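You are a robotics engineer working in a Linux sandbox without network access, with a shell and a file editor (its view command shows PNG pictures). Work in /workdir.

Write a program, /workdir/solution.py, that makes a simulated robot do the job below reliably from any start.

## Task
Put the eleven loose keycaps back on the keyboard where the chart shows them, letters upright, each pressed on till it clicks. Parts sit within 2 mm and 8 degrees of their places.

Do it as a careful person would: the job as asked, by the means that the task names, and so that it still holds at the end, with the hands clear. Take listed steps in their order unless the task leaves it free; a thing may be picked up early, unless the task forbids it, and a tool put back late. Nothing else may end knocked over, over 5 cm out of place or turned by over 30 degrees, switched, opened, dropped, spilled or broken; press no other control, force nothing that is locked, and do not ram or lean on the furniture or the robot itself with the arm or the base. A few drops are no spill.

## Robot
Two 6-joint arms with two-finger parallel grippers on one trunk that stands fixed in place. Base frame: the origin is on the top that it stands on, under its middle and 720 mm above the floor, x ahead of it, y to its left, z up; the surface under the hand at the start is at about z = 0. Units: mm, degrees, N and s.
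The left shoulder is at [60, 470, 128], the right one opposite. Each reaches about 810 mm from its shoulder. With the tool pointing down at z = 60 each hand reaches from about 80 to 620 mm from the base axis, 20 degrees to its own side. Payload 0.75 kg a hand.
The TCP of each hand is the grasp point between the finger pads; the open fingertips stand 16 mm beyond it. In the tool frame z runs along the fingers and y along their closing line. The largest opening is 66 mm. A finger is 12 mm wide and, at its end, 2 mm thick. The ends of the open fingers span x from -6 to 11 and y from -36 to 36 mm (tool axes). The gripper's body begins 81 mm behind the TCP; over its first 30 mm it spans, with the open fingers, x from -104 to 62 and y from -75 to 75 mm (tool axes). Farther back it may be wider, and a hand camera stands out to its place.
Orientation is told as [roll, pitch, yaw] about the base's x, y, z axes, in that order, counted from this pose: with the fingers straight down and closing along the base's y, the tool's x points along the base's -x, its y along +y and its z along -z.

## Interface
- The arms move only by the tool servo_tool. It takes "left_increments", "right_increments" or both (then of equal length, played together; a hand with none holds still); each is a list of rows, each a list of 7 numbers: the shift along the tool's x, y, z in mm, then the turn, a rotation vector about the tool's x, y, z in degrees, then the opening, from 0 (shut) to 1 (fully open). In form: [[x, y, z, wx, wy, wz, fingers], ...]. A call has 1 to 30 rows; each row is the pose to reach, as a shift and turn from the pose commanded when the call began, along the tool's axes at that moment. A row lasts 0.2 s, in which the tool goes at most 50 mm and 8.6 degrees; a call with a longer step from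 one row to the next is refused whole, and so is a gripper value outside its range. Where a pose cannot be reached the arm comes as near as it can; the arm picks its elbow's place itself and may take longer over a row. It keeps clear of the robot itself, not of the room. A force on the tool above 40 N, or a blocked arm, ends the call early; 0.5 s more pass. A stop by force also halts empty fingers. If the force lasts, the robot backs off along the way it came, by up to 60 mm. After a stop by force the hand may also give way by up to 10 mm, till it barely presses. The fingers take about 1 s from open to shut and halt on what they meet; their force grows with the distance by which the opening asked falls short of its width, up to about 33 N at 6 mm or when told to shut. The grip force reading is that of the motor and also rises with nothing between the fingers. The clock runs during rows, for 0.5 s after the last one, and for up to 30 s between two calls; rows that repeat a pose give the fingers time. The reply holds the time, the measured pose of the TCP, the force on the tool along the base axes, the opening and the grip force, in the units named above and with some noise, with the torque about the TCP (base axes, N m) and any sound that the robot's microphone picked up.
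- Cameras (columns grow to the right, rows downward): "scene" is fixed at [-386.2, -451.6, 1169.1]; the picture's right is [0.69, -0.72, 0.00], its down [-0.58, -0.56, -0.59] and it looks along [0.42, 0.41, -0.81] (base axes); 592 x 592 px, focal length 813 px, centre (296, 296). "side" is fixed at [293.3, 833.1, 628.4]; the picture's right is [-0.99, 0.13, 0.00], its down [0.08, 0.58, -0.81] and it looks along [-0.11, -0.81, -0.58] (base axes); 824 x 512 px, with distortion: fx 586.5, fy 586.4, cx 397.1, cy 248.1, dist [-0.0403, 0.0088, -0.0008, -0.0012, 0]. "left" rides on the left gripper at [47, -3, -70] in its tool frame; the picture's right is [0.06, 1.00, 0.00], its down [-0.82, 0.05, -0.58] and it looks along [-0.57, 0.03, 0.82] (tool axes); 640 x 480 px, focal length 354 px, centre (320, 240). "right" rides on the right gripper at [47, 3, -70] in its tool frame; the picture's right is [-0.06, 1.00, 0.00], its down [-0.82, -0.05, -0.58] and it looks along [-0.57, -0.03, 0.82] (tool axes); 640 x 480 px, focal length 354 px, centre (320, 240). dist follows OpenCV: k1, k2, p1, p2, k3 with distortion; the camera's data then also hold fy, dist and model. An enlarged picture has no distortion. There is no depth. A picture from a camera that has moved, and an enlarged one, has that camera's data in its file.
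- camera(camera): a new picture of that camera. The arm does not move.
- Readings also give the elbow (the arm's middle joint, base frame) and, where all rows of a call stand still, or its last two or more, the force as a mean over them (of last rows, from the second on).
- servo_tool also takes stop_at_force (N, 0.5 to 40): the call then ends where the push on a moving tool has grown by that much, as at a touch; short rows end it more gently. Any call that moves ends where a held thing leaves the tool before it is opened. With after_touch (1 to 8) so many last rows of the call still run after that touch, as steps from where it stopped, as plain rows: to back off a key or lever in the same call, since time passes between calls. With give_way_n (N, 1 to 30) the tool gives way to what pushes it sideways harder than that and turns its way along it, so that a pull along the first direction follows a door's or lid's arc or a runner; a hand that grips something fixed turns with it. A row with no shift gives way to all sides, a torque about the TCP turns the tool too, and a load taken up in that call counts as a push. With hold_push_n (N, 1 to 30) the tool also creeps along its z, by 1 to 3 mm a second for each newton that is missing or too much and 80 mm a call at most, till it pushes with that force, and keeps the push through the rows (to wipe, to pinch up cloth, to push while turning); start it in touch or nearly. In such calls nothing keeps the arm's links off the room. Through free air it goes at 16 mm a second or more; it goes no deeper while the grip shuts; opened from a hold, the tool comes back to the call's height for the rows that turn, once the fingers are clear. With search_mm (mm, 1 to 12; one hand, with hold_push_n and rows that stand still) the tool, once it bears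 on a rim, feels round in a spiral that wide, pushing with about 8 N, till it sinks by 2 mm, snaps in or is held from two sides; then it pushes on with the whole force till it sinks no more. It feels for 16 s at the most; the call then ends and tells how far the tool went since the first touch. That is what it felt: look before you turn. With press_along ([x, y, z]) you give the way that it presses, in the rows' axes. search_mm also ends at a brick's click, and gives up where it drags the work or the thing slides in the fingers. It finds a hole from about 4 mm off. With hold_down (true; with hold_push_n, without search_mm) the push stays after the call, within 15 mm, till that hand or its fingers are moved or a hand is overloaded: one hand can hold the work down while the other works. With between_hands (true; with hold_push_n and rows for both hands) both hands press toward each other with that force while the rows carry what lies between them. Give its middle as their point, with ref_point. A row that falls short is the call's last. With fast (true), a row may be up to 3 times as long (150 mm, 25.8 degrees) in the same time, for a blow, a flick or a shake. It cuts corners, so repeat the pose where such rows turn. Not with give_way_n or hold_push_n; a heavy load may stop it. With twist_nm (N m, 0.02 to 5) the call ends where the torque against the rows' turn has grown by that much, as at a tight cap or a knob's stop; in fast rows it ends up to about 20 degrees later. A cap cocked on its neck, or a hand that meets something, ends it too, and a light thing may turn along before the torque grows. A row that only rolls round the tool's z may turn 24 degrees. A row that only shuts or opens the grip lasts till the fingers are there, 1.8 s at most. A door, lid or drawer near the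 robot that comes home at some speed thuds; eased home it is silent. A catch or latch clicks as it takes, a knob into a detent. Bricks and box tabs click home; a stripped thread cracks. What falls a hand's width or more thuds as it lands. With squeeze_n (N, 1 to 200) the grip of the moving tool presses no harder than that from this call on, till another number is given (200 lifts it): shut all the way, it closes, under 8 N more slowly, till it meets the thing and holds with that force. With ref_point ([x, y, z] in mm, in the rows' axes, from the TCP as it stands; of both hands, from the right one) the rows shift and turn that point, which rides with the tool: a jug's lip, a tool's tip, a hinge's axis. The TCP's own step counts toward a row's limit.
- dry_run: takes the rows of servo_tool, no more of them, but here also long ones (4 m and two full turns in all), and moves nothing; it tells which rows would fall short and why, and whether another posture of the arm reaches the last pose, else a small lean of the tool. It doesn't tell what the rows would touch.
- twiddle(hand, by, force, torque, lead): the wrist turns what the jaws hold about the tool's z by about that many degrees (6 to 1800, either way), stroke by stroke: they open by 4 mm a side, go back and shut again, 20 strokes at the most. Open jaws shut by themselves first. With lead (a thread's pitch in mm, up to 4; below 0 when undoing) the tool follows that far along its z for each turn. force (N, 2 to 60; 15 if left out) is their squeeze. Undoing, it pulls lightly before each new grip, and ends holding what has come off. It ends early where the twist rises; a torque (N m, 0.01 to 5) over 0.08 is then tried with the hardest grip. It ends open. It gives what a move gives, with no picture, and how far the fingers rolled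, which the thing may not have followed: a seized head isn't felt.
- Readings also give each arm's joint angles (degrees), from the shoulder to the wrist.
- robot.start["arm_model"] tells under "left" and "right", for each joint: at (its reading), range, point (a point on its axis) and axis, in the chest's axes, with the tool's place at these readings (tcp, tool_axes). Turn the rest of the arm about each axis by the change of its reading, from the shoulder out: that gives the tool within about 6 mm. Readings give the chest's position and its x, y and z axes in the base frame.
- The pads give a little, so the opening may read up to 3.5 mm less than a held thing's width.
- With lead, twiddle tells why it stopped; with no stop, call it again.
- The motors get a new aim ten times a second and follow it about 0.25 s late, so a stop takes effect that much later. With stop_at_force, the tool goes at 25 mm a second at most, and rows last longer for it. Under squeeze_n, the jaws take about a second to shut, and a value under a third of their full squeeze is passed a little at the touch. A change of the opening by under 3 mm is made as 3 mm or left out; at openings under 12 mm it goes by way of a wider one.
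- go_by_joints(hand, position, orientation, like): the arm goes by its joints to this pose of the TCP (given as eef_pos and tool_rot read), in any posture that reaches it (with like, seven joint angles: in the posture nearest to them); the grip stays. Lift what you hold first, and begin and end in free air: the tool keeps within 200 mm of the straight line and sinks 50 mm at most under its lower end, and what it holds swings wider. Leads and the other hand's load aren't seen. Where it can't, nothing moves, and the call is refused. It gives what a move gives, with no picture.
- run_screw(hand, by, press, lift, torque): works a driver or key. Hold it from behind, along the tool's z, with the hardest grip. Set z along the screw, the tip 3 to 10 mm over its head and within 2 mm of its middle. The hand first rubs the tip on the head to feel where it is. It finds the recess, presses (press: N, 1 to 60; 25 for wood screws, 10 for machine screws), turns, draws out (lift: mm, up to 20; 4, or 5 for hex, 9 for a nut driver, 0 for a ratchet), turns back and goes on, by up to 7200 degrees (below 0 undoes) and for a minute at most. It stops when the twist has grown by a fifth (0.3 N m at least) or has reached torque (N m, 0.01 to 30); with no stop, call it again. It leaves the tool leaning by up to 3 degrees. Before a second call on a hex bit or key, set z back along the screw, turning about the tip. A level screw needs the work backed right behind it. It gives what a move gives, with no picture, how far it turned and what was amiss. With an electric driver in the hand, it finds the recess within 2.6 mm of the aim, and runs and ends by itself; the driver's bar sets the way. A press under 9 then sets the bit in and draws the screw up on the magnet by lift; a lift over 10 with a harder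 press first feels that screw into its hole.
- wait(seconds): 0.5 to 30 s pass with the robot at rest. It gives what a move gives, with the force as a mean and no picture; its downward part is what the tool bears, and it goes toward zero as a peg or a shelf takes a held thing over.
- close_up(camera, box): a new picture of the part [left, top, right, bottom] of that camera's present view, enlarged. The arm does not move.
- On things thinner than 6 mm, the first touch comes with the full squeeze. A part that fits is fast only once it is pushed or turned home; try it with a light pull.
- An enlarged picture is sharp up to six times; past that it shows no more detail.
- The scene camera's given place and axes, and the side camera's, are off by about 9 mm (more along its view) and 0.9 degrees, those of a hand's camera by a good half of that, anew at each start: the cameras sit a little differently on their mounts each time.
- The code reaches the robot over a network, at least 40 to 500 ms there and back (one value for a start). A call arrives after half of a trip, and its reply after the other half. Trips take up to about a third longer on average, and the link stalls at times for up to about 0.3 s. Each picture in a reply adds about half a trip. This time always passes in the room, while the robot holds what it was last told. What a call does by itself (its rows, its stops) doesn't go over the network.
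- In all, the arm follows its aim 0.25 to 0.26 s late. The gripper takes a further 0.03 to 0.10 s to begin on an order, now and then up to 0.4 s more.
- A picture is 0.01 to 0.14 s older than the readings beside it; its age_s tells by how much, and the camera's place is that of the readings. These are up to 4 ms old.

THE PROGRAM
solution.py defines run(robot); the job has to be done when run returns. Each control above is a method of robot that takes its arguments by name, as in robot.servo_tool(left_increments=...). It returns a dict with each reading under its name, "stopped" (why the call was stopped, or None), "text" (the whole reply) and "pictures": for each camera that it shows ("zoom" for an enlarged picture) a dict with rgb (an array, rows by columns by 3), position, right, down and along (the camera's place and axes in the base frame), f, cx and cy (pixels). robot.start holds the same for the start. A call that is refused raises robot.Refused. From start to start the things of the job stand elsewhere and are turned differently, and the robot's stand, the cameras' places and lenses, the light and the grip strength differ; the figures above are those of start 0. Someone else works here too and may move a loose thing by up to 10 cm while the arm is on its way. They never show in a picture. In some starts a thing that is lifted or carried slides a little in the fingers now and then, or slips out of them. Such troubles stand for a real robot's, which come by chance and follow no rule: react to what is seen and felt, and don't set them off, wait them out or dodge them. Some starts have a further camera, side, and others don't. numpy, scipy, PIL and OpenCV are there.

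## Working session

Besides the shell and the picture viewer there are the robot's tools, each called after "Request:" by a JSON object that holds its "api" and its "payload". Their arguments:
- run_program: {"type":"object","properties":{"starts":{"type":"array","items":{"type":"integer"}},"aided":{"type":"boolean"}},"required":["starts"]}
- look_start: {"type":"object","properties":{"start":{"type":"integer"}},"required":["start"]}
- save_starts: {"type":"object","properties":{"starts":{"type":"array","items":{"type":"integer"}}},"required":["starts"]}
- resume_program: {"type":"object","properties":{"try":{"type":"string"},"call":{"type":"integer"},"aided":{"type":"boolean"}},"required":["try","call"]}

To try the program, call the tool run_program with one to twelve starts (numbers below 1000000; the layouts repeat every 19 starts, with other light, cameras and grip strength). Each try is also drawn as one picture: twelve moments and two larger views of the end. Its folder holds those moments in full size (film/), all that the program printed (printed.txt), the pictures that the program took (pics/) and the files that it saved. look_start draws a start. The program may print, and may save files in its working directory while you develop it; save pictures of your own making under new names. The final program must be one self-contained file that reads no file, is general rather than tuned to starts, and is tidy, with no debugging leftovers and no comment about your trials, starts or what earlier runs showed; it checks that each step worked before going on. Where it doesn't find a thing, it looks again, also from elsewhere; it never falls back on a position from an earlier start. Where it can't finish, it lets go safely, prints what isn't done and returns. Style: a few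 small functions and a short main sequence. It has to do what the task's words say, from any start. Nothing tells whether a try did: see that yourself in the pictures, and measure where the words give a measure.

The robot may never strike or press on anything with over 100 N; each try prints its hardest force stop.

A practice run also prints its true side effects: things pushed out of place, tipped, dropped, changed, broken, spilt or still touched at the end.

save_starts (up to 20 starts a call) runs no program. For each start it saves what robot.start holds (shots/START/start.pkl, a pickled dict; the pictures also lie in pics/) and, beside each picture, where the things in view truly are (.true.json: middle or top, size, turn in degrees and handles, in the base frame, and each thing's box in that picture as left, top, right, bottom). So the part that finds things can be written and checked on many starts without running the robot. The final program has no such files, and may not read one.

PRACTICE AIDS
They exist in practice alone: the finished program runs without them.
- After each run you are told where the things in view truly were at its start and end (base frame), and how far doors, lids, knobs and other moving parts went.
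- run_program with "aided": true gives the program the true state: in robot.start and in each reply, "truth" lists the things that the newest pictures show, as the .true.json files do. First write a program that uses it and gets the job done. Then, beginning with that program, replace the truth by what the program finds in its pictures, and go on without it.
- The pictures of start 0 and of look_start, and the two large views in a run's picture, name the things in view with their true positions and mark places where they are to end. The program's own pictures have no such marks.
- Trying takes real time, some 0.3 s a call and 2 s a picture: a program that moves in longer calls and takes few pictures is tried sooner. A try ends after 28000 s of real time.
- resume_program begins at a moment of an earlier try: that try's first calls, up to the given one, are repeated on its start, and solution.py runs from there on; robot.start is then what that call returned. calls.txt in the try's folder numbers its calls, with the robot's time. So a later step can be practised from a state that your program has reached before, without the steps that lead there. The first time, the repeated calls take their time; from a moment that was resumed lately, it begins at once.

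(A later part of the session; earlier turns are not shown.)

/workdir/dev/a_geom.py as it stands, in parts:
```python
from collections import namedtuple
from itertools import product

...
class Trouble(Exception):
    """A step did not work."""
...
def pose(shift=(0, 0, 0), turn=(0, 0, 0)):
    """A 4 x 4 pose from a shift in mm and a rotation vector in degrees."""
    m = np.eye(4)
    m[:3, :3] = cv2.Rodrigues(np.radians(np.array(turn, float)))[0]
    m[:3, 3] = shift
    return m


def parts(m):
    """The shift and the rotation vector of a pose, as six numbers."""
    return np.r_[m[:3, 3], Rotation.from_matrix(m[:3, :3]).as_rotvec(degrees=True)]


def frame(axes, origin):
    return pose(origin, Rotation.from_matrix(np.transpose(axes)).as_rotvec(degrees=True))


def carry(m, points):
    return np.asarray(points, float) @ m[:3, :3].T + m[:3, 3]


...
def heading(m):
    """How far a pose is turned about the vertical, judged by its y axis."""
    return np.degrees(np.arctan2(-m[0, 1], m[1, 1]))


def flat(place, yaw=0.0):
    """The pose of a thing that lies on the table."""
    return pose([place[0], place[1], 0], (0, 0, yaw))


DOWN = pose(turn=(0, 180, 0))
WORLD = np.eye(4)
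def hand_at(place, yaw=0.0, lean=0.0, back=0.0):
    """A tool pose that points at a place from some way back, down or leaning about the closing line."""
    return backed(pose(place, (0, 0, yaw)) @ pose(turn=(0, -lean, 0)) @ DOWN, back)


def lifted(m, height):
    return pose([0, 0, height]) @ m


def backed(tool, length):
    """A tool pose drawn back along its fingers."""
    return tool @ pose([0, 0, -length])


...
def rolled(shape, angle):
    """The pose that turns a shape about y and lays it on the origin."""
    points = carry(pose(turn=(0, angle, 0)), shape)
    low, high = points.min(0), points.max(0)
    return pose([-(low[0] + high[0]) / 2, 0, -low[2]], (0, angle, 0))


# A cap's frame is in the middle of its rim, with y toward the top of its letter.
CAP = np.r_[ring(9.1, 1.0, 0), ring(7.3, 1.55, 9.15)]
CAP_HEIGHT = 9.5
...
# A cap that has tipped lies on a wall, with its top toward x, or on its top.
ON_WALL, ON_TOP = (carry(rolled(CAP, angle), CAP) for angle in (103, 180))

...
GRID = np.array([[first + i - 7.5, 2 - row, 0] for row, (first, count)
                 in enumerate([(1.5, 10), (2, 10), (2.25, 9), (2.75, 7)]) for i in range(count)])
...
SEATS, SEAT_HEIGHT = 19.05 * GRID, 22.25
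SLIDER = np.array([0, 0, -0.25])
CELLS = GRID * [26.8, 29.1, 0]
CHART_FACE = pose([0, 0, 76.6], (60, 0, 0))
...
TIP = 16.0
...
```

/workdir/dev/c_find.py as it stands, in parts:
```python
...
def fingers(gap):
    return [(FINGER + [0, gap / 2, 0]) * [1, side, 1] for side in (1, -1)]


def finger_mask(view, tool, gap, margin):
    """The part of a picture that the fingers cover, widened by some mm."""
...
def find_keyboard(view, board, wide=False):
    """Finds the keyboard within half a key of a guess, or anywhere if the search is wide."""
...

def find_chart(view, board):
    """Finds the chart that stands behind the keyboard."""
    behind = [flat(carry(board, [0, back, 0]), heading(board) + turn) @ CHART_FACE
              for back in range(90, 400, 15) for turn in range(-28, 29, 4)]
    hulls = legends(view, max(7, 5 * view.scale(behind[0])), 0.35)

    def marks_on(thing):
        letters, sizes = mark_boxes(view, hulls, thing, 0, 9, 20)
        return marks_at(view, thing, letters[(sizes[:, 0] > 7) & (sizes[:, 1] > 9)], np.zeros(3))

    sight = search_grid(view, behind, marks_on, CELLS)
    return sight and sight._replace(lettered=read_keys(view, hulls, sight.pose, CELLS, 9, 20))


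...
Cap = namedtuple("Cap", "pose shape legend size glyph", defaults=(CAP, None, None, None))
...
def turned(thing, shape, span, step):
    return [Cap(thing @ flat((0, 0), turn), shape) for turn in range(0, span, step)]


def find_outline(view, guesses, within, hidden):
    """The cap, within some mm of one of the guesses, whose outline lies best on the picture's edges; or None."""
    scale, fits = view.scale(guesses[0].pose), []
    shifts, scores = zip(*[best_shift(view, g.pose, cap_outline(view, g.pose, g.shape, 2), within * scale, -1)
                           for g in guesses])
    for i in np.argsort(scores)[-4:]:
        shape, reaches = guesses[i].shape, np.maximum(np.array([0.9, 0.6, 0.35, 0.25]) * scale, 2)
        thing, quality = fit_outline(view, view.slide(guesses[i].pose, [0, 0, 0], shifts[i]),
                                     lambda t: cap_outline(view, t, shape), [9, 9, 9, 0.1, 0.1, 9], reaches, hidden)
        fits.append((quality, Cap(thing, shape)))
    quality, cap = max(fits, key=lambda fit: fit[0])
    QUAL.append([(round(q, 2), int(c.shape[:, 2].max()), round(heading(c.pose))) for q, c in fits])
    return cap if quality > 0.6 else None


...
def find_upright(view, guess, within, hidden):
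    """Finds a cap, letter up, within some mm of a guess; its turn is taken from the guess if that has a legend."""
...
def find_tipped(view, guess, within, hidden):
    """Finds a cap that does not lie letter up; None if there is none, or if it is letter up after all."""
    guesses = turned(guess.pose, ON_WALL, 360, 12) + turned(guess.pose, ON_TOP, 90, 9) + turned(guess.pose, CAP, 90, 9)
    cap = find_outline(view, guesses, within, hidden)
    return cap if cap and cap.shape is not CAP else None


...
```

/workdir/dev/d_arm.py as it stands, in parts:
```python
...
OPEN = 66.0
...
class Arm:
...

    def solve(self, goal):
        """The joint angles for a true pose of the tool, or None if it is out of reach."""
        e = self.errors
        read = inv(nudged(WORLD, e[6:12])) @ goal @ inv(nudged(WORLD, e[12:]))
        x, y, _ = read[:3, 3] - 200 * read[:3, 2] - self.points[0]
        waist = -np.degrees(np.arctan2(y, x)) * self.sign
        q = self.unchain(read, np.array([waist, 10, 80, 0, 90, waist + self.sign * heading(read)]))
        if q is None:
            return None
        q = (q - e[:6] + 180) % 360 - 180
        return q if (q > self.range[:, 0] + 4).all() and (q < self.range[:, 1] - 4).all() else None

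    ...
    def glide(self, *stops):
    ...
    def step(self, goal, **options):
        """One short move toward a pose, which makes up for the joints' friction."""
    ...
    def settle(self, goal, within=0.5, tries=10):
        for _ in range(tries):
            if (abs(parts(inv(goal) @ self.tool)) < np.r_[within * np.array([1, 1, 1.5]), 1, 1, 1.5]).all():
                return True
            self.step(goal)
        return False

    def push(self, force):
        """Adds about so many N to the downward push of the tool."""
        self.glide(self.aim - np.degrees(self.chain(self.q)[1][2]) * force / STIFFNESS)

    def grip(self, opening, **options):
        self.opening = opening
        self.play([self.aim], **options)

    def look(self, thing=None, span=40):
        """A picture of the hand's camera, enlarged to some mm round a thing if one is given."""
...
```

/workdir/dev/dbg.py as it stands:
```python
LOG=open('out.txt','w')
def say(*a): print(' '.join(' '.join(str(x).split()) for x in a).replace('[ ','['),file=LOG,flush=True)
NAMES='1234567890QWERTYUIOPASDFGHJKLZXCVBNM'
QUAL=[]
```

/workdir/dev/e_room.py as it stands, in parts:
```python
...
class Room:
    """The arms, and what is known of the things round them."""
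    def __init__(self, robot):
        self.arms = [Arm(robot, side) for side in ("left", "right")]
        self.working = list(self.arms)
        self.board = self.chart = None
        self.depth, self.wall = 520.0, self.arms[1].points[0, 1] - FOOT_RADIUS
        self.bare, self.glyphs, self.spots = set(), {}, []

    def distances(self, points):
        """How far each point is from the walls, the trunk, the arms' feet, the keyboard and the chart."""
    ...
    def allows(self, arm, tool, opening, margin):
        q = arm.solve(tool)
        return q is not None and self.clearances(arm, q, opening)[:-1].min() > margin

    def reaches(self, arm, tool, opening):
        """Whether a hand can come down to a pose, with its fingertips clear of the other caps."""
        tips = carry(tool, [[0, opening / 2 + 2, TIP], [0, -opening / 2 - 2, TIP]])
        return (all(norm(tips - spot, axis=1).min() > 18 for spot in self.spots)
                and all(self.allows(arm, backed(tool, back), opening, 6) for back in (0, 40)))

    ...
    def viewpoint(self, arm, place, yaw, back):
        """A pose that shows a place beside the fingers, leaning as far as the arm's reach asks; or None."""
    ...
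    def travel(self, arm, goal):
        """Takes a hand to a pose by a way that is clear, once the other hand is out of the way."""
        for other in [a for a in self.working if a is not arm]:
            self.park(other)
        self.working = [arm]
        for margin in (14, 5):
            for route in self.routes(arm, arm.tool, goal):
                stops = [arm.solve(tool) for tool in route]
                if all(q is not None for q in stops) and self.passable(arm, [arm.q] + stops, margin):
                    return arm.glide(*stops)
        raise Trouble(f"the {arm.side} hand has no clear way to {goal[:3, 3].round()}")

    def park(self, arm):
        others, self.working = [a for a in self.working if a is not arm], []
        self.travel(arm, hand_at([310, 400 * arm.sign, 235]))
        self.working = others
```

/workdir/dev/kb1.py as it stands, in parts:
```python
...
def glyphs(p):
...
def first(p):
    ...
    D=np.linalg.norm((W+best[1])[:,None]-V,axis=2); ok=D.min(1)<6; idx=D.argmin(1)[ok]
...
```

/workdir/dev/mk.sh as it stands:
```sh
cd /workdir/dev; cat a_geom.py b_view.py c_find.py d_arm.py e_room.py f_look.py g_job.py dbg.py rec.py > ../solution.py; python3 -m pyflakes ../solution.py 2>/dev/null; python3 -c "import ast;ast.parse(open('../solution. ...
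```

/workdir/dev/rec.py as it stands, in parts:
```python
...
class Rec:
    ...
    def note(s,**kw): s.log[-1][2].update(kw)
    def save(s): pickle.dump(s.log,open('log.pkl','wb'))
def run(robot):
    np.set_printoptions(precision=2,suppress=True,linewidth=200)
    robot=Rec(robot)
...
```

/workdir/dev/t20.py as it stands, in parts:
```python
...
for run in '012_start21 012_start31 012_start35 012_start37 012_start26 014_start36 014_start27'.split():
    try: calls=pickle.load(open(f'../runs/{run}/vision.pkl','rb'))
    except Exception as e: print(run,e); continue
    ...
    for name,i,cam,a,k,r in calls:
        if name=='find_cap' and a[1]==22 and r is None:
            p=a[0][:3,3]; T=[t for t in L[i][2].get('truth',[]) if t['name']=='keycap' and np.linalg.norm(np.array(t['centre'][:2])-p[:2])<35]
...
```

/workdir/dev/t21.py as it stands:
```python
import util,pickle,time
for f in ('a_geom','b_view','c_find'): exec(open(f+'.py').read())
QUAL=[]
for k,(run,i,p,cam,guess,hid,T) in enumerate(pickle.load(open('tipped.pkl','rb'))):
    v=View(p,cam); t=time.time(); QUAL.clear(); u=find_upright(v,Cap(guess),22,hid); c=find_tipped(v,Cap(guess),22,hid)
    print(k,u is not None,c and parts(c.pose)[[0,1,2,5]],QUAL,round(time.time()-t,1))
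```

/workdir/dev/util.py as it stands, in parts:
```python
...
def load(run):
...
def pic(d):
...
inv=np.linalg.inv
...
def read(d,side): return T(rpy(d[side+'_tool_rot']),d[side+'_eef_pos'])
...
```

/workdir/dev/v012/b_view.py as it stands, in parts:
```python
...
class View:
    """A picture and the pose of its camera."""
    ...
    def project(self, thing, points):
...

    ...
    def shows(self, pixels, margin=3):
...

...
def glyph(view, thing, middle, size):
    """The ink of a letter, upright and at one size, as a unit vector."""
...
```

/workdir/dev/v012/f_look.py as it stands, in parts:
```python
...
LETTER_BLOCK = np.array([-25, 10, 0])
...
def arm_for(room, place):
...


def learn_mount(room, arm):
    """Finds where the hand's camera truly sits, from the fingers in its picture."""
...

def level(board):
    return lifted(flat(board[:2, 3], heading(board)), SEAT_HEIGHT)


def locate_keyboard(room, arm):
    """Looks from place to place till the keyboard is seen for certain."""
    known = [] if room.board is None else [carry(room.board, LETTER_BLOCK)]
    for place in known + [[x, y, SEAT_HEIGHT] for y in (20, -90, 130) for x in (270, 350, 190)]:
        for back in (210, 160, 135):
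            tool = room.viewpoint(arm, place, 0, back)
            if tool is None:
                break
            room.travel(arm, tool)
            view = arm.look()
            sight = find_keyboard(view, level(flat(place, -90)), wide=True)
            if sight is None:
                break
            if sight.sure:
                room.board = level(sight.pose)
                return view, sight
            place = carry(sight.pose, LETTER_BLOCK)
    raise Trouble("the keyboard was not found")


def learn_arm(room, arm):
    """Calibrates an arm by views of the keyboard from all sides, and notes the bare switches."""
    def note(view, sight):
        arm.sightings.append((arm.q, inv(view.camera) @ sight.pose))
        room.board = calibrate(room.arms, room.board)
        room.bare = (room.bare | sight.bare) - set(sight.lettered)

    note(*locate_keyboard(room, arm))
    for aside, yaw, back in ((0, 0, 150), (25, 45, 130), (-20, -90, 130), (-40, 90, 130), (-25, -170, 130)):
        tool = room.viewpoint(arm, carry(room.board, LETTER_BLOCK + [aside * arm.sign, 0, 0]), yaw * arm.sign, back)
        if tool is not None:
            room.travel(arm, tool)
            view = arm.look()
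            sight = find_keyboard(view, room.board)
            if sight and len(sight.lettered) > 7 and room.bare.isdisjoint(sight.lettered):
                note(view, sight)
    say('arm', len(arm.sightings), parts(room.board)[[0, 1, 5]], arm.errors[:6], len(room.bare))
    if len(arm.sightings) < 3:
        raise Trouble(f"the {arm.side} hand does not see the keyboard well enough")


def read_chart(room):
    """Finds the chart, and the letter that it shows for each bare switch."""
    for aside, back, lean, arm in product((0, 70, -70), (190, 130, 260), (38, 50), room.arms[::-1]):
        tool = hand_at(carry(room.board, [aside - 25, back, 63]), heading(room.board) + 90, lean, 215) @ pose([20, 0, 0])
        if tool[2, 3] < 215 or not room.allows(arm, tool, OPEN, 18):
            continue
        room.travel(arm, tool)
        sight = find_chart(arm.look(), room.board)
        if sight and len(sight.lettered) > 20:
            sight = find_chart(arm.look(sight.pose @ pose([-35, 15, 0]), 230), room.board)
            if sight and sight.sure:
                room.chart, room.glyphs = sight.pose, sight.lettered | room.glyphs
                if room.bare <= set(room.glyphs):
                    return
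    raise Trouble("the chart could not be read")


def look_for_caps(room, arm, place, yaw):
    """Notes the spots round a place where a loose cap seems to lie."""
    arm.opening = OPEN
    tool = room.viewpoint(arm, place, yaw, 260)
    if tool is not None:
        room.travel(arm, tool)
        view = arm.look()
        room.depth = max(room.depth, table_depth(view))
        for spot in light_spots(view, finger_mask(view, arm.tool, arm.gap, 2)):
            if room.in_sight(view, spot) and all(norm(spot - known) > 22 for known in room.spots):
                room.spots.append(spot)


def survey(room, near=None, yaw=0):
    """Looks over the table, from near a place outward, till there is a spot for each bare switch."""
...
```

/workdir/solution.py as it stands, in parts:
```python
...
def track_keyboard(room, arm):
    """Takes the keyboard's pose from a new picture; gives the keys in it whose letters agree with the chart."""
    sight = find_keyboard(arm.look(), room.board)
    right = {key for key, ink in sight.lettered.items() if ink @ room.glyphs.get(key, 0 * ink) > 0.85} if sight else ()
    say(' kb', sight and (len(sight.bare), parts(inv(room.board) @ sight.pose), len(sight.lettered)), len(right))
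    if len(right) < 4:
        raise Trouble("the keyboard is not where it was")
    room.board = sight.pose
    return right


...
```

```bash
cd /workdir/dev; sed -i 's/^CAP = np.r_\[ring(9.1, 1.0, 0), ring(7.3, 1.55, 9.15)\]/CAP = np.r_[ring(9.1, 1.0, 0), ring(7.3, 1.55, 9.15), ring(6.7, 1.5, 9.55)]/; s/for angle in (103, 180))/for angle in (104.2, 180))/' a_geom.py
python3 t21.py | sed 's/np.float64//g; s/[()]//g' | sed 's/\[\[.*\], \[/[/' ; cat > t24.py <<'E'
import util,pickle,glob,sys,time
for f in ('a_geom','b_view','c_find'): exec(open(f+'.py').read())
QUAL=[]; d=[];Q=[];TQ=[]
for run in sys.argv[1:]:
  L=util.load(run)
  for name,i,cam,a,k,r in pickle.load(open(f'../runs/{run}/vision.pkl','rb')):
    if name!='find_cap': continue
    v=View(util.pic(L[i][2]),cam); QUAL.clear(); s=find_upright(v,Cap(a[0],CAP,a[2]),a[1],a[3])
    if (s is None)!=(r is None): print(run,i,'now',s is not None,QUAL)
    elif s:
        d.append(parts(inv(r[0])@s.pose)); Q.append(max(QUAL[0])[0])
        if a[1]==22 and len(TQ)<12: QUAL.clear(); TQ.append((find_tipped(v,Cap(a[0]),22,a[3]) is None,sorted(QUAL[0])[-2:]))
d=np.array(d); print(len(d),d.mean(0),abs(d).max(0),np.percentile(Q,[0,2,10,50])); print(str(TQ).replace('np.float64',''))
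E
python3 t24.py 014_start36 012_start37
```

```text
0 False [338.43 293.5    0.44   0.17] [0.33, 9, 0, 0.45, 18, -180, 0.98, 18, 0, 0.98, 18, 0]] 2.3
1 False [338.34 293.3    0.45   0.07] [0.49, 18, -144, 0.46, 18, -180, 0.95, 18, 0, 0.96, 18, 0]] 2.4
2 False [338.66 293.53   0.7    0.14] [0.28, 18, 147, 0.99, 18, 0, 0.99, 18, 0, 0.99, 18, 0]] 2.7
3 False [338.56 293.37   0.1   -0.01] [0.48, 18, -20, 0.86, 18, 0, 0.47, 9, 0, 0.99, 18, 0]] 2.3
4 False None [[0.32, 18, -148, 0.15, 18, -160, 0.25, 9, 1, 0.37, 18, -179]] 2.3
5 False None [[0.11, 18, -64, 0.2, 18, -121, 0.3, 18, -146, 0.26, 18, -132]] 1.9
6 False None [[0.37, 18, -179, 0.09, 18, 87, 0.18, 18, 58, 0.24, 18, 71]] 1.9
7 False [ 257.12  162.43   20.09 -150.42] [[0.54, 18, 112, 0.24, 18, 6, 0.65, 18, -147, 0.66, 18, -150]] 1.8
8 False [ 183.58   55.85    2.   -135.32] [[0.34, 18, -152, 0.4, 18, 64, 1.0, 18, -135, 1.0, 18, -135]] 2.1
9 False [ 184.35   55.35    1.3  -135.17] [[0.43, 18, 19, 0.48, 18, -107, 0.98, 18, -135, 0.98, 18, -135]] 2.1
10 False [ 184.25   56.37    1.11 -135.14] [[0.61, 18, -139, 0.98, 18, -135, 0.98, 18, -135, 0.98, 18, -135]] 2.0
11 False [ 184.63   56.      0.63 -135.27] [0.45, 18, 95, 0.95, 18, -135, 0.98, 18, -135, 0.98, 18, -135]] 2.0
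12 False [ 430.28 -214.74   -0.48 -102.37] [[0.37, 18, 113, 0.49, 18, 119, 0.98, 18, -102, 0.98, 18, -102]] 2.9
13 False [ 431.03 -214.03   -0.48 -102.  ] [0.39, 18, 106, 0.3, 9, 85, 0.98, 18, -102, 0.98, 18, -102]] 2.4
14 False [ 431.12 -215.39    0.3  -101.68] [[0.47, 18, -78, 0.45, 18, -71, 0.97, 18, -102, 0.97, 18, -102]] 2.2
15 False [ 431.61 -214.04   -0.5  -101.79] [[0.96, 18, -101, 0.43, 18, 157, 0.96, 18, -102, 0.97, 18, -102]] 2.0
16 False None [[0.33, 18, -10, 0.49, 18, -40, 0.55, 18, -24, 0.54, 18, -30]] 2.4
17 False None [[0.44, 18, -90, 0.31, 9, 64, 0.34, 18, -23, 0.4, 18, -30]] 2.9
18 False None [[0.36, 9, 72, 0.44, 18, 19, 0.38, 18, -14, 0.47, 18, 11]] 3.9
118 [ 0. -0.  0.  0.  0. -0.] [0.   0.   0.   0.   0.   0.01] [0.85 0.87 0.89 0.95]
[(False, [((0.98), 9, 9), ((1.0), 9, 9)]), (False, [((1.0), 9, 45), ((1.0), 9, 45)]), (True, [((0.95), 9, 12), ((0.95), 9, 12)]), (True, [((1.0), 9, 48), ((1.0), 9, 48)]), (True, [((1.0), 9, 22), ((1.0), 9, 22)]), (True, [((0.94), 9, 17), ((0.95), 9, 17)]), (False, [((1.0), 9, 4), ((1.0), 9, 4)]), (False, [((1.0), 9, 4), ((1.0), 9, 4)]), (True, [((1.0), 9, 34), ((1.0), 9, 34)]), (False, [((1.0), 9, 35), ((1.0), 9, 35)]), (True, [((1.0), 9, 20), ((1.0), 9, 20)]), (False, [((1.0), 9, 22), ((1.0), 9, 22)])]
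```

```bash
cd /workdir/dev; python3 - <<'E'
def sub(f,a,b):
    s=open(f).read(); assert s.count(a)==1,(f,a,s.count(a)); open(f,'w').write(s.replace(a,b))
sub('c_find.py','def find_outline(view, guesses, within, hidden):','def find_outline(view, guesses, within, hidden, least=0.6):')
sub('c_find.py','return cap if quality > 0.6 else None','return cap if quality > least else None')
sub('c_find.py','''    """Finds a cap that does not lie letter up; None if there is none, or if it is letter up after all."""
    guesses = turned(guess.pose, ON_WALL, 360, 12) + turned(guess.pose, ON_TOP, 90, 9) + turned(guess.pose, CAP, 90, 9)
    cap = find_outline(view, guesses, within, hidden)
    return cap if cap and cap.shape is not CAP else None
''','''    """Finds a cap that shows no letter, within some mm of a guess; it lies as the guess does if that is tipped too."""
    guesses = turned(guess.pose, ON_WALL, 360, 12) + turned(guess.pose, ON_TOP, 90, 9)
    return find_outline(view, guesses if guess.shape is CAP else [guess], within, hidden, 0.75)
''')
sub('c_find.py','''def find_chart(view, board):''','''def plan_view(view, board):
    """The brightness of the keyboard's top, at each place of PLAN."""
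    plan = np.log(cv2.remap(view.smooth.mean(2), np.float32(view.project(board, PLAN)), None, cv2.INTER_LINEAR) + 30)
    return plan - np.median(plan)


def find_stray(plan, before, known):
    """The place on the keyboard where two plans differ as if a cap lay there, but for some known keys; or None."""
    kernel = np.ones((3, 3))
    changed = np.maximum(plan - cv2.dilate(before, kernel), cv2.erode(before, kernel) - plan) > 0.1
    for key in known:
        changed &= abs(PLAN - SEATS[key])[..., :2].max(2) > 12
    share = cv2.GaussianBlur(np.float32(changed), (0, 0), 12)
    STRAY.append((plan, changed, share.max()))
    return PLAN[share > 0.7 * share.max()].mean(0) if share.max() > 0.08 else None


def find_chart(view, board):''')
sub('a_geom.py','''CELLS = GRID''','''PLAN = np.stack([*np.meshgrid(np.arange(-145, 145.1, 0.5), np.arange(-50, 50.1, 0.5)), np.full((201, 581), CAP_HEIGHT)], -1)
CELLS = GRID''')
sub('d_arm.py','''    def solve(self, goal):
        """The joint angles for a true pose of the tool, or None if it is out of reach."""''','''    def solve(self, goal, spare=1.0):
        """The joint angles for a true pose of the tool, with some degrees to spare; None if it is out of reach."""''')
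sub('d_arm.py','self.range[:, 0] + 4).all() and (q < self.range[:, 1] - 4)','self.range[:, 0] + spare).all() and (q < self.range[:, 1] - spare)')
sub('d_arm.py','''        for _ in range(tries):
            if (abs(parts(inv(goal) @ self.tool)) < np.r_[within * np.array([1, 1, 1.5]), 1, 1, 1.5]).all():
                return True
            self.step(goal)
        return False
''','''        """Steps toward a pose till the tool is within some mm of it, or bears on something."""
        for _ in range(tries):
            if (abs(parts(inv(goal) @ self.tool)) < np.r_[within * np.array([1, 1, 1.5]), 1, 1, 1.5]).all():
                return True
            self.step(goal)
            if self.force[2] > 10:
                break
        return False
''')
sub('e_room.py','''        q = arm.solve(tool)
        return q is not None and''','''        q = arm.solve(tool, 6)
        return q is not None and''')
sub('e_room.py','for margin in (14, 5):','for margin in (14, 5, 0):')
sub('e_room.py','''        self.bare, self.glyphs, self.spots = set(), {}, []
''','''        # The keys that lacked a cap at first, those that still do, and the letters that the chart shows.
        self.wanted, self.bare, self.glyphs = set(), set(), {}
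        # Places on the table where a cap seems to lie, and such that proved empty.
        self.spots, self.empty = [], []
        # A pose of the right hand that shows the whole keyboard, in the keyboard's frame, and what it showed at first.
        self.overlook = self.plan = None
''')
sub('e_room.py','''    def park(self, arm):''','''    def visit(self, arm, goal):
        """As travel, to a pose that can be done without; tells whether the hand got there."""
        try:
            if goal is not None:
                self.travel(arm, goal)
        except Trouble as trouble:
            say('TROUBLE (visit)', trouble, len(arm.robot.log))
            return False
        return goal is not None

    def park(self, arm):''')
# f_look
sub('f_look.py','''            tool = room.viewpoint(arm, place, 0, back)
            if tool is None:
                break
            room.travel(arm, tool)
''','''            if not room.visit(arm, room.viewpoint(arm, place, 0, back)):
                break
''')
sub('f_look.py','''        tool = room.viewpoint(arm, carry(room.board, LETTER_BLOCK + [aside * arm.sign, 0, 0]), yaw * arm.sign, back)
        if tool is not None:
            room.travel(arm, tool)
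''','''        place = carry(room.board, LETTER_BLOCK + [aside * arm.sign, 0, 0])
        if room.visit(arm, room.viewpoint(arm, place, yaw * arm.sign, back)):
''')
sub('f_look.py','''not room.allows(arm, tool, OPEN, 18):
            continue
        room.travel(arm, tool)
''','''not room.allows(arm, tool, OPEN, 18) or not room.visit(arm, tool):
            continue
''')
sub('f_look.py','''    tool = room.viewpoint(arm, place, yaw, 260)
    if tool is not None:
        room.travel(arm, tool)
''','''    if room.visit(arm, room.viewpoint(arm, place, yaw, 260)):
''')
sub('f_look.py','for known in room.spots)','for known in room.spots + room.empty)')
sub('f_look.py','''def look_for_caps(''','''def right_keys(room, sight):
    """The keys of a sight whose letters stand upright and agree with the chart."""
    return {key for key, ink in sight.lettered.items() if key in room.glyphs and ink @ room.glyphs[key] > 0.85}


def track_keyboard(room, arm, thing=None):
    """Takes the keyboard's pose from a new picture, if need be from farther back."""
    for back in (0, 30, 40):
        if back:
            arm.step(backed(arm.tool, back))
        view = arm.look(thing, 250)
        sight = find_keyboard(view, room.board)
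        say(' kb', sight and (len(sight.bare), parts(inv(room.board) @ sight.pose), len(sight.lettered), len(right_keys(room, sight))))
        if sight and len(right_keys(room, sight)) > max(3, 0.7 * len(sight.lettered)):
            room.board = level(sight.pose, sight.pose[2, 3])
            return view, sight
    raise Trouble("the keyboard is not where it was")


def overlook(room):
    """A sight and a plan of the whole keyboard, always from the same place above it."""
    arm = room.arms[1]
    arm.opening = OPEN
    locate_keyboard(room, arm)
    if room.overlook is None:
        room.overlook = inv(room.board) @ room.viewpoint(arm, room.board[:3, 3], 0, 190)
    room.travel(arm, room.board @ room.overlook)
    arm.settle(room.board @ room.overlook, 2, 2)
    view, sight = track_keyboard(room, arm, room.board)
    return sight, plan_view(view, sight.pose)


def look_for_caps(''')
sub('f_look.py','''def level(board):
    return lifted(flat(board[:2, 3], heading(board)), SEAT_HEIGHT)''','''def level(board, height=SEAT_HEIGHT):
    return lifted(flat(board[:2, 3], heading(board)), height)''')
E
cat > g_job.py <<'E'


# ---------------------------------------------------------------- choosing a way

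AJAR, SQUEEZE = 28.0, 8
TIP_HEIGHT = 2.7
ROLL = 72
QUARTERS = (90, 0, 180, -90)
# Poses of the tool in a cap's frame: straight down with the fingertips low on its walls, and any that will hold.
STRAIGHT = [hand_at([0, 0, TIP_HEIGHT], yaw, 0, TIP) for yaw in QUARTERS]
ANY = [hand_at([0, 0, TIP_HEIGHT + abs(lean) / 20], yaw + skew, lean, TIP)
       for skew in (0, 20, -20, 45) for lean in (0, 15, -15, 25, -25, 35) for yaw in QUARTERS]
# These lean toward the top of a tipped cap, so that the hand can roll it over to the other side.
ROLLING = [hand_at([-2.6, 0, 5.2], 180, 40, TIP), hand_at([-2.2, 0, 4.8], 0, 40 - ROLL, TIP)]


def seat_of(room, key):
    return room.board @ pose(SEATS[key])


def ways(room, grasps, *things):
    """The arms, the nearer first, and the grasps with which they reach all of some poses."""
    middle = np.mean([thing[:3, 3] for thing in things], axis=0)
    arms = sorted(room.arms, key=lambda arm: norm(middle - arm.points[0]))
    return ((arm, grasp) for grasp in grasps for arm in arms
            if all(room.reaches(arm, thing @ grasp, AJAR) for thing in things))


def direct_ways(room, thing, key):
    return ways(room, STRAIGHT, thing, lifted(seat_of(room, key), 15))


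def free_rests(room, near):
    """Poses on the table with room round them, the nearest first."""
    places = np.array(list(product(range(70, 460, 25), range(-325, 326, 25), [5])))
    places = [p for p in places[room.distances(places).min(0) > 40] if all(norm(p - spot) > 50 for spot in room.spots)]
    return [flat(place, yaw) for place in sorted(places, key=lambda p: norm(p - near)) for yaw in (-90, 0, 180, 90)]


def relay(room, thing, grasps, serves, turn=WORLD):
    """An arm, a grasp and a pose on the table that serves, to which a cap can be taken; or None."""
    takes = list(islice(ways(room, grasps, thing), 4))
    for rest in free_rests(room, carry(room.board, [0, -120, 0])) if takes else []:
        for arm, grasp in takes:
            if room.reaches(arm, rest @ turn @ grasp, AJAR) and serves(rest):
                return arm, grasp, rest @ turn


def plan_relay(room, cap, key):
    """How to bring a cap nearer to its end: where a hand can take it to its key, or can roll it, or rolled."""
    if cap.shape is CAP:
        return relay(room, cap.pose, ANY, lambda rest: any(direct_ways(room, rest, key)))
    return (relay(room, cap.pose, ROLLING, lambda rest: True, rolled(cap.shape, -ROLL))
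            or relay(room, cap.pose, ANY, lambda rest: any(ways(room, ROLLING, rest))))


# ---------------------------------------------------------------- handling caps

def look_at(arm, guess, within):
    """What the functions that find a cap need, from a new picture."""
    view = arm.look(guess.pose, 30 + 2 * within)
    return view, guess, within, finger_mask(view, arm.tool, arm.gap, 1)


def identify(room, spot):
    """Looks closely at a spot; gives the cap that lies there, if any, and its key if its letter shows."""
    arm, tipped = arm_for(room, spot), []
    arm.opening = OPEN
    for yaw in (0, 90, -90, 160):
        if not room.visit(arm, room.viewpoint(arm, spot, yaw * arm.sign, 110)):
            continue
        seen = look_at(arm, Cap(flat(spot)), 22)
        cap = find_upright(*seen)
        if cap:
            (best, key), (second, _) = sorted(((cap.glyph @ room.glyphs[k], k) for k in room.wanted), reverse=True)[:2]
            say('cap', NAMES[key], parts(cap.pose)[[0, 1, 2, 5]], np.round([best, second], 2))
            if best > max(0.9, second + 0.04):
                return cap, key
        tipped.append(find_tipped(*seen))
        say('tipped', spot[:2].round(), tipped[-1] and (parts(tipped[-1].pose)[[0, 1, 2, 5]], tipped[-1].shape is ON_WALL), max(QUAL[-1])[0], len(arm.robot.log))
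        if len(tipped) > 1 and len({id(cap and cap.shape) for cap in tipped[-2:]}) == 1:
            break
    return next(filter(None, tipped[::-1]), None), None


def pinch(arm, tool):
    """Shuts the fingers at a pose and lifts them; tells whether they hold something."""
    n = arm.settle(tool, 0.9, 6)
    say(' down', n, parts(inv(tool) @ arm.tool)[:3], arm.force)
    arm.grip(0, squeeze_n=SQUEEZE)
    arm.step(lifted(arm.tool, 12))
    return arm.gap > 6


def take(room, arm, cap, grasp):
    """Steers the fingers round a cap by sight and takes it up."""
    arm.opening = AJAR
    room.travel(arm, backed(cap.pose @ grasp, 35))
    for back, within in ((30, 14), (11, 3)):
        arm.settle(backed(cap.pose @ grasp, back), 1.5)
        cap = (find_upright if cap.shape is CAP else find_tipped)(*look_at(arm, cap, within))
        if cap is None:
            raise Trouble("the cap is not where it was")
    if not pinch(arm, cap.pose @ grasp):
        raise Trouble("the fingers missed the cap")
    return cap


def see_held(arm, cap, grasp):
    """The cap that was taken, with its pose in the tool frame."""
    held = find_upright(*look_at(arm, cap._replace(pose=arm.tool @ inv(grasp)), 5))
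    say(' held', held and parts(grasp @ inv(arm.tool) @ held.pose)[[0, 1, 2, 5]], arm.gap)
    if held is None or (grasp @ inv(arm.tool) @ held.pose)[2, 3] < -2:
        raise Trouble("the cap does not sit well in the fingers")
    return held._replace(pose=inv(arm.tool) @ held.pose)


def follow_held(arm, held):
    """The held cap as it sits now; it may have slid along the fingers."""
    view, slides = arm.look(arm.tool @ held.pose), [pose([0, 0, z]) @ held.pose for z in np.arange(-1, 6, 0.25)]
    matches = [glyph(view, arm.tool @ slid, held.legend, held.size) @ held.glyph for slid in slides]
    say(' hold', round(max(matches), 2), np.argmax(matches) / 4 - 1, arm.gap)
    if max(matches) < 0.6:
        raise Trouble("the cap has turned in the fingers")
    return held._replace(pose=slides[np.argmax(matches)])


def set_down(room, arm, grasp, rest):
    """Lays what the hand holds on the table, to be dealt with next."""
    room.travel(arm, backed(rest @ grasp, 25))
    for height in (6, 0):
        arm.settle(lifted(rest, height) @ grasp, 1.2, 3)
    arm.grip(AJAR)
    room.spots.insert(0, np.r_[rest[:2, 3], 5])
    arm.step(backed(arm.tool, 25))


def let_go(room, arm):
    """Draws a hand back; a cap that it still holds is laid on the table."""
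    if arm.tool[2, 3] < 70:
        arm.step(backed(arm.tool, 20))
    if arm.opening == 0 and arm.gap > 6:
        grasp = hand_at([0, 0, TIP_HEIGHT + 2], 90, 0, TIP)
        rests = sorted(free_rests(room, arm.tool[:3, 3])[:200], key=lambda r: norm(parts(inv(arm.tool) @ r @ grasp)))
        for rest in rests:
            if room.reaches(arm, rest @ grasp, AJAR):
                return set_down(room, arm, grasp, rest)


# ---------------------------------------------------------------- at the keyboard

def set_on_stem(room, arm, held, key):
    """Lowers the held cap till the fingertips are level with the other keys, and lets it sink on its stem."""
    def over(height):
        return lifted(seat_of(room, key), height) @ inv(held.pose)

    room.travel(arm, over(30))
    track_keyboard(room, arm)
    arm.settle(over(14), 1.5)
    held = follow_held(arm, held)
    height = CAP_HEIGHT - 0.5 - carry(inv(held.pose), [0, 0, TIP])[2]
    n = arm.settle(over(max(height, 6) + 1.5), 0.6)
    arm.step(over(height))
    say(' try', n, round(height, 1), parts(inv(seat_of(room, key)) @ arm.tool @ held.pose), arm.force)
    arm.grip(arm.gap + 2.3)
    arm.step(backed(arm.tool, 25))
    if key not in right_keys(room, track_keyboard(room, arm)[1]):
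        raise Trouble("the cap does not sit on its stem")


def press_home(room, arm, key, yaw):
    """Presses on a cap with the shut fingers till it clicks, or till the push is firm."""
    tool = hand_at(carry(seat_of(room, key), [0, 0, CAP_HEIGHT]), yaw, 0, TIP)
    arm.opening = 0
    arm.step(backed(tool, 12))
    arm.settle(backed(tool, 4), 1.0)
    clicks, above = arm.heard.count("snap"), arm.aim
    arm.step(tool)
    for _ in range(10):
        if arm.heard.count("snap") > clicks or arm.force[2] > 28:
            break
        arm.push(5)
    say(' press', NAMES[key], parts(inv(tool) @ arm.tool)[:3], arm.force, arm.heard.count("snap") - clicks or 'TROUBLE no click')
    arm.glide(above)
    arm.step(backed(tool, 25))
    room.bare.discard(key)


def hover(room, place, opening, yaws):
    """Takes a hand over a place of the keyboard, and finds the keyboard from there."""
    for yaw, arm in product(yaws, room.working + room.arms):
        tool = room.board @ hand_at(place, yaw, 0, TIP)
        arm.opening = opening
        if room.allows(arm, backed(tool, 12), opening, 6) and room.visit(arm, backed(tool, 50)):
            track_keyboard(room, arm)
            return arm, hand_at(place, yaw, 0, TIP)
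    raise Trouble("no hand reaches a place on the keyboard")


def lift_off(room, place, holes, attempt):
    """Takes a stray cap off the keyboard: from the tops of the keys, or else out of a hole between them."""
    arm, tool = hover(room, place + [0, 0, 1.5], 36, np.roll(QUARTERS, attempt))
    arm.settle(room.board @ backed(tool, 22), 1.5)
    holds = pinch(arm, room.board @ tool)
    hole = min(SEATS[list(holes)], key=lambda seat: norm(seat - place), default=None)
    if not holds and hole is not None and norm((hole - place)[:2]) < 10:
        tool = pose(hole - place + [0, 0, CAP_HEIGHT - 4]) @ tool
        arm.grip(17.5)
        arm.settle(room.board @ backed(tool, 6), 0.5)
        pinch(arm, room.board @ tool)
    say('lift_off', place, arm.gap)
    let_go(room, arm)


def check_keyboard(room, attempt):
    """Looks over the keyboard, takes a stray cap off it, and presses on caps that have yet to click."""
    sight, plan = overlook(room)
    right = right_keys(room, sight)
    room.bare |= sight.bare & room.wanted
    stray = find_stray(plan, room.plan, right & room.wanted)
    say('check', len(right), [NAMES[k] for k in room.wanted - right], [NAMES[k] for k in sight.bare], stray, STRAY[-1][2], len(room.arms[0].robot.log))
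    if stray is not None:
        lift_off(room, stray, room.wanted - right - sight.bare, attempt)
        raise Trouble("a cap lay astray on the keyboard")
    for key in right & room.bare:
        arm, tool = hover(room, SEATS[key] + [0, 0, CAP_HEIGHT], AJAR, QUARTERS)
        press_home(room, arm, key, heading(room.board @ tool))


# ---------------------------------------------------------------- the job

def advance(room, spot):
    """Fits the cap at a spot, or brings it a step nearer to that."""
    cap, key = identify(room, spot)
    if cap is None:
        room.empty.append(spot)
        return
    way = cap.shape is CAP and next(direct_ways(room, cap.pose, key), None)
    if way:
        arm, grasp = way
        say('direct', arm.side, round(heading(grasp)))
        room.bare.add(key)
        set_on_stem(room, arm, see_held(arm, take(room, arm, cap, grasp), grasp), key)
        return press_home(room, arm, key, heading(arm.tool))
    way = plan_relay(room, cap, key)
    if not way:
        raise Trouble(f"no hand can take the cap at {spot[:2].round()}")
    arm, grasp, rest = way
    say('relay', arm.side, parts(grasp @ inv(DOWN))[3:].round(), parts(rest).round())
    take(room, arm, cap, grasp)
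    set_down(room, arm, grasp, rest)


def fit_caps(room):
    """Fits cap after cap; after a step that failed, it checks the keyboard and looks round from there."""
    mishap, yaws = None, [0, 90, -90, 45]
    for attempt in range(ATTEMPTS):
        try:
            if mishap is not None or not room.bare:
                let_go(room, room.working[0])
                check_keyboard(room, attempt)
                survey(room, mishap)
                mishap = None
            if not room.bare or not (room.spots or yaws):
                return
            if not room.spots:
                survey(room, yaw=yaws[0])
            if room.spots:
                advance(room, room.spots.pop(0))
            else:
                yaws, room.empty = yaws[1:], []
        except Trouble as trouble:
            arm = room.working[0]
            say('TROUBLE', trouble, len(arm.robot.log), arm.tool[:3, 3].round(), arm.gap)
            mishap, room.empty = arm.tool[:3, 3] * [1, 1, 0], []


ATTEMPTS = 40


def body(robot):
    room = Room(robot)
    robot.room = room
    for arm in room.arms:
        learn_mount(room, arm)
        learn_arm(room, arm)
    room.wanted = set(room.bare)
    read_chart(room)
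    room.plan = overlook(room)[1]
    fit_caps(room)
    say('LEFT', [NAMES[k] for k in room.bare])
    for arm in room.arms:
        room.park(arm)
E
sed -i 's/^from itertools import product/from itertools import islice, product/' a_geom.py; echo "STRAY=[]" >> dbg.py; sh mk.sh
```

```text
(no output)
```

```bash
cd /workdir/dev; python3 - <<'E'
def sub(f,a,b):
    s=open(f).read(); assert s.count(a)==1,(f,a,s.count(a)); open(f,'w').write(s.replace(a,b))
sub('f_look.py','''def level(board, height=SEAT_HEIGHT):
    return lifted(flat(board[:2, 3], heading(board)), height)''','''def level(board):
    return lifted(flat(board[:2, 3], heading(board)), SEAT_HEIGHT)''')
sub('f_look.py','''        sight = find_keyboard(view, room.board)
        say(' kb\'''','''        sight = find_keyboard(view, level(room.board))
        say(' kb\'''')
sub('f_look.py','room.board = level(sight.pose, sight.pose[2, 3])','room.board = sight.pose')
sub('rec.py',"    def save(s): pickle.dump(s.log,open('log.pkl','wb'))","""    def save(s):
        pickle.dump(s.log,open('log.pkl','wb'))
        r=s.room; pickle.dump(dict(stray=[(p.astype(np.float16),c,m) for p,c,m in STRAY],plan=r.plan,chart=r.chart,glyphs=r.glyphs,depth=r.depth,arms=[(a.errors,a.mount) for a in r.arms]),open('state.pkl','wb'))""")
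E
cat > chaos.py <<'E'
ATTEMPTS=70
_rng=np.random.default_rng(CHAOS_SEED); _set=set_on_stem; _left=[CHAOS_N]
def set_on_stem(room,arm,held,key):
    global _rng
    if _left[0]==CHAOS_N: _rng=np.random.default_rng([CHAOS_SEED,int(abs(arm.q[0])*1000)])
    if _left[0]>0 and _rng.random()<.75:
        for _ in range(40):
            if _rng.random()<CHAOS_KB:
                p=carry(room.board,[_rng.uniform(-125,90),_rng.uniform(-35,35),_rng.uniform(25,55)])
                tool=hand_at(p,heading(arm.tool)+_rng.uniform(-60,60),_rng.uniform(-25,25),TIP)
            else:
                p=carry(room.board,[_rng.uniform(-220,220),_rng.uniform(-150,40),0]); p[2]=_rng.uniform(40,110)
                if room.distances(np.array([[p[0],p[1],5]])).min()<15: continue
                tool=hand_at(p,heading(arm.tool)+_rng.uniform(-60,60),_rng.uniform(-40,40),TIP)
            if room.allows(arm,tool,AJAR,8):
                room.travel(arm,tool); arm.grip(AJAR); _left[0]-=1
                raise Trouble(f'CHAOS {NAMES[key]}')
    _set(room,arm,held,key)
E
cat > mkc.sh <<'E'
# mkc.sh SEED N KB : build with deliberate drops, for practice only
cd /workdir/dev; sh mk.sh; echo "CHAOS_SEED,CHAOS_N,CHAOS_KB=$1,$2,$3" >> ../solution.py; cat chaos.py >> ../solution.py
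E
sh mkc.sh 1 7 0.6
```

```text
(no output)
```

Request:
{"api": "run_program", "payload": {"starts": [27,23], "aided": true}}

```text
start 27: the program ran to its end; ended at 2173 s after 1120 calls; force stops 0; side effects: none; picture: runs/015_start27/film.png
truly, at the start (base frame, mm): keycap middle [203.0, -239.0, 5.0], turned -40.0 degrees; keycap middle [420.0, 359.0, 5.0], turned -40.0 degrees; keycap middle [110.0, 344.0, 5.0], turned 72.0 degrees; keycap middle [252.0, -157.0, 5.0], turned -116.0 degrees; keycap middle [333.0, -158.0, 5.0], turned -38.0 degrees; keycap middle [333.0, 263.0, 5.0], turned -134.0 degrees; keycap middle [146.0, -327.0, 5.0], turned -103.0 degrees; keycap middle [200.0, 300.0, 5.0], turned -64.0 degrees; keycap middle [63.0, 129.0, 5.0], turned 144.0 degrees; keycap middle [307.0, -204.0, 5.0], turned 90.0 degrees; keycap middle [78.0, -35.0, 5.0], turned -130.0 degrees; keyboard middle [242.0, 40.0, 16.0], turned -90.0 degrees; layout chart middle [484.0, 51.0, 89.0], turned -81.0 degrees
truly, at the end (base frame, mm): keycap middle [203.0, -239.0, 5.0], turned -40.0 degrees; keycap middle [420.0, 359.0, 5.0], turned -40.0 degrees; keycap middle [110.0, 344.0, 5.0], turned 72.0 degrees; keycap middle [252.0, -157.0, 5.0], turned -116.0 degrees; keycap middle [333.0, -158.0, 5.0], turned -38.0 degrees; keycap middle [333.0, 263.0, 5.0], turned -134.0 degrees; keycap middle [136.0, -327.0, 5.0], turned -92.0 degrees; keycap middle [200.0, 300.0, 5.0], turned -64.0 degrees; keycap middle [63.0, 129.0, 5.0], turned 144.0 degrees; keycap middle [307.0, -204.0, 5.0], turned 90.0 degrees; keycap middle [78.0, -35.0, 5.0], turned -130.0 degrees; layout chart middle [484.0, 51.0, 89.0], turned -81.0 degrees;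 keyboard middle [241.0, 40.0, 16.0], turned -90.0 degrees

start 23: the program ran to its end; ended at 2182 s after 1253 calls; force stops 0; side effects: none; picture: runs/015_start23/film.png
truly, at the start (base frame, mm): keycap middle [70.0, -182.0, 5.0], turned -27.0 degrees; keycap middle [254.0, 379.0, 5.0], turned -135.0 degrees; keycap middle [136.0, 335.0, 5.0], turned -114.0 degrees; keycap middle [78.0, -65.0, 5.0], turned 86.0 degrees; keycap middle [335.0, -299.0, 5.0], turned -128.0 degrees; keycap middle [319.0, 283.0, 5.0], turned -164.0 degrees; keycap middle [140.0, -309.0, 5.0], turned -135.0 degrees; keycap middle [71.0, 250.0, 5.0], turned 99.0 degrees; keycap middle [119.0, 227.0, 5.0], turned -104.0 degrees; keycap middle [267.0, -288.0, 5.0], turned 68.0 degrees; keycap middle [52.0, -134.0, 5.0], turned -77.0 degrees; layout chart middle [388.0, 3.0, 89.0], turned -102.0 degrees; keyboard middle [192.0, 40.0, 16.0], turned -90.0 degrees
truly, at the end (base frame, mm): keycap middle [70.0, -182.0, 5.0], turned -27.0 degrees; keycap middle [254.0, 379.0, 5.0], turned -135.0 degrees; keycap middle [136.0, 335.0, 5.0], turned -114.0 degrees; keycap middle [78.0, -65.0, 5.0], turned 86.0 degrees; keycap middle [335.0, -299.0, 5.0], turned -128.0 degrees; keycap middle [319.0, 283.0, 5.0], turned -164.0 degrees; keycap middle [64.0, 41.0, 5.0], turned 105.0 degrees; keycap middle [71.0, 250.0, 5.0], turned 99.0 degrees; keycap middle [119.0, 227.0, 5.0], turned -104.0 degrees; keycap middle [327.0, -261.0, 5.0], turned 67.0 degrees; keycap middle [175.0, -170.0, 5.0], turned 0.0 degrees; layout chart middle [388.0, 3.0, 89.0], turned -102.0 degrees; keyboard middle [192.0, 40.0, 16.0], turned -90.0 degrees
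```

```bash
cd /workdir/dev; head -24 ../runs/015_start27/out.txt | cut -c1-160; echo; head -34 ../runs/015_start23/out.txt | tail -29| cut -c1-160
```

```text
mount 1 1.0
arm 6 [234.09 40.94 -90.29] [-0. -0.06 0.21 0.06 1.78 -0.23] 11
mount 1 1.0
arm 6 [235.17 40.81 -90.15] [-0.05 0.12 -0.02 -0.07 2.1 -1.05] 11
kb (11, array([-0.06, -0.35, 0.04, 0.04, 0.04, 0.05]), 25, 23)
spots 11 11 621
cap F [138.88 -326.32 0.94 -102.97] [1. 0.84]
relay right [-15. -22. -69.] [120. 0. 0. 0. 0. -90.]
down True [0.77 -0.86 -0.74] [0.4 0.3 -1.6]
TROUBLE stopped in row 3 (right hand): the held thing left the tool; the commanded pose is now the measured one 98 [146. -325. 31.] 0.3
kb (11, array([0.29, 0.07, 0.18, -0.02, 0.04, 0.01]), 25, 23)
check 23 ['B', 'Q', 'E', 'R', 'Y', 'P', 'A', 'F', 'G', 'K', 'C'] ['B', 'Q', 'E', 'R', 'Y', 'P', 'A', 'F', 'G', 'K', 'C'] [-74.42 -43.31 9.5 ] 0.14219323 105
kb (2, array([0.64, -0.43, -0.4 , 0.01, -0.02, -0.08]), 5, 5)
down True [-0.21 -0.07 -1.22] [-0.2 -2. 2.1]
lift_off [-74.42 -43.31 9.5 ] 0.0
TROUBLE a cap lay astray on the keyboard 114 [191. 117. 78.] 0.0
kb (10, array([0. , 0.3 , 0.28, 0.05, 0.03, -0.01]), 25, 23)
check 23 ['B', 'Q', 'E', 'R', 'Y', 'P', 'A', 'F', 'G', 'K', 'C'] ['B', 'E', 'R', 'Y', 'P', 'A', 'F', 'G', 'K', 'C'] [-142.63 6.9 9.5 ] 0.4638668 120
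kb None
kb None
kb None
TROUBLE the keyboard is not where it was 127 [241. 186. 172.] 36.0
kb (10, array([0.18, -0.08, 0.56, 0.01, 0.07, -0.01]), 25, 23)
check 23 ['B', 'Q', 'E', 'R', 'Y', 'P', 'A', 'F', 'G', 'K', 'C'] ['B', 'E', 'R', 'Y', 'P', 'A', 'F', 'G', 'K', 'C'] [-82.24 -46.19 9.5 ] 0.9727296 133

spots 11 11 571
cap F [134.82 -311.1 -0.15 -135.61] [0.99 0.86]
relay right [-23. 0. 178.] [70. 100. 0. 0. 0. 180.]
down True [-0.19 0.28 -0.41] [1. 1.7 2.3]
cap F [68.83 99.49 1.47 179.75] [0.99 0.85]
direct right -90
down True [0.38 -0.23 0.08] [-0.2 1.5 2.1]
held [-0.03 -1.1 1.42 -0.08] 16.9
TROUBLE CHAOS F 99 [207. -2. 72.] 28.1
kb (11, array([-0.26, -0.17, 0.27, -0.07, 0.05, -0.01]), 25, 25)
check 25 ['B', 'Q', 'E', 'R', 'Y', 'P', 'A', 'F', 'G', 'K', 'C'] ['B', 'Q', 'E', 'R', 'Y', 'P', 'A', 'F', 'G', 'K', 'C'] [1.52 -32.88 9.5 ] 0.84908885 104
kb (3, array([-0.15, -0.25, 0.01, 0.01, -0.11, -0.02]), 16, 16)
down True [0.4 0.05 0.88] [1.7 10.9 -0.5]
lift_off [1.52 -32.88 9.5 ] 0.0
TROUBLE a cap lay astray on the keyboard 118 [154. 35. 79.] 0.0
kb (11, array([-0.1 , -0.18, 0.16, -0.09, 0.03, -0. ]), 25, 25)
check 25 ['B', 'Q', 'E', 'R', 'Y', 'P', 'A', 'F', 'G', 'K', 'C'] ['B', 'Q', 'E', 'R', 'Y', 'P', 'A', 'F', 'G', 'K', 'C'] [-1.65 -34.86 9.5 ] 0.86707157 123
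kb (5, array([0.18, -0.52, 0.59, -0.35, -0.17, -0.09]), 10, 9)
down True [0.04 0.66 -0.29] [-0.2 -0.6 2.7]
lift_off [-1.65 -34.86 9.5 ] 0.0
TROUBLE a cap lay astray on the keyboard 132 [153. 42. 76.] 0.0
kb (11, array([-0.45, -0.26, 0.26, -0.05, 0.06, -0. ]), 25, 25)
check 25 ['B', 'Q', 'E', 'R', 'Y', 'P', 'A', 'F', 'G', 'K', 'C'] ['B', 'Q', 'E', 'R', 'Y', 'P', 'A', 'F', 'G', 'K', 'C'] [4.51 -34.84 9.5 ] 0.87185293 138
kb (4, array([-0.08, 0.1 , -0.2 , 0.07, 0.09, 0.03]), 14, 14)
down True [0.58 0.06 0.36] [-0.4 0.3 2.5]
lift_off [4.51 -34.84 9.5 ] 0.0
TROUBLE a cap lay astray on the keyboard 149 [153. 32. 73.] 0.0
kb (11, array([0.06, 0.32, 0.31, -0.01, 0.03, -0.02]), 25, 25)
check 25 ['B', 'Q', 'E', 'R', 'Y', 'P', 'A', 'F', 'G', 'K', 'C'] ['B', 'Q', 'E', 'R', 'Y', 'P', 'A', 'F', 'G', 'K', 'C'] [11.76 -34.79 9.5 ] 0.87057585 154
```

```bash
cd /workdir/dev; cat > st.py <<'E'
import pickle,sys,cv2,numpy as np
rows=[]
for arg in sys.argv[1:]:
    run,idx=arg.split(':'); S=pickle.load(open(f'../runs/{run}/state.pkl','rb'))
    def im(p): return cv2.cvtColor(np.uint8(np.clip(np.exp(p.astype(np.float32))*170,0,255)),cv2.COLOR_GRAY2BGR)[::-1]
    for i in idx.split(','):
        if i=='r': rows.append(np.hstack([im(S['plan'])]*2)); continue
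        p,c,m=S['stray'][int(i)]; a=im(p).copy(); b=a.copy(); b[c[::-1]]=(0,0,255); cv2.putText(a,f'{i} {m:.2f}',(4,16),0,.6,(0,255,0),2); rows.append(np.hstack([a,b]))
cv2.imwrite('/tmp/a.png',np.vstack(rows))
E
python3 st.py 015_start27:r,0,1 015_start23:r,0,1
```

```text
(no output)
```

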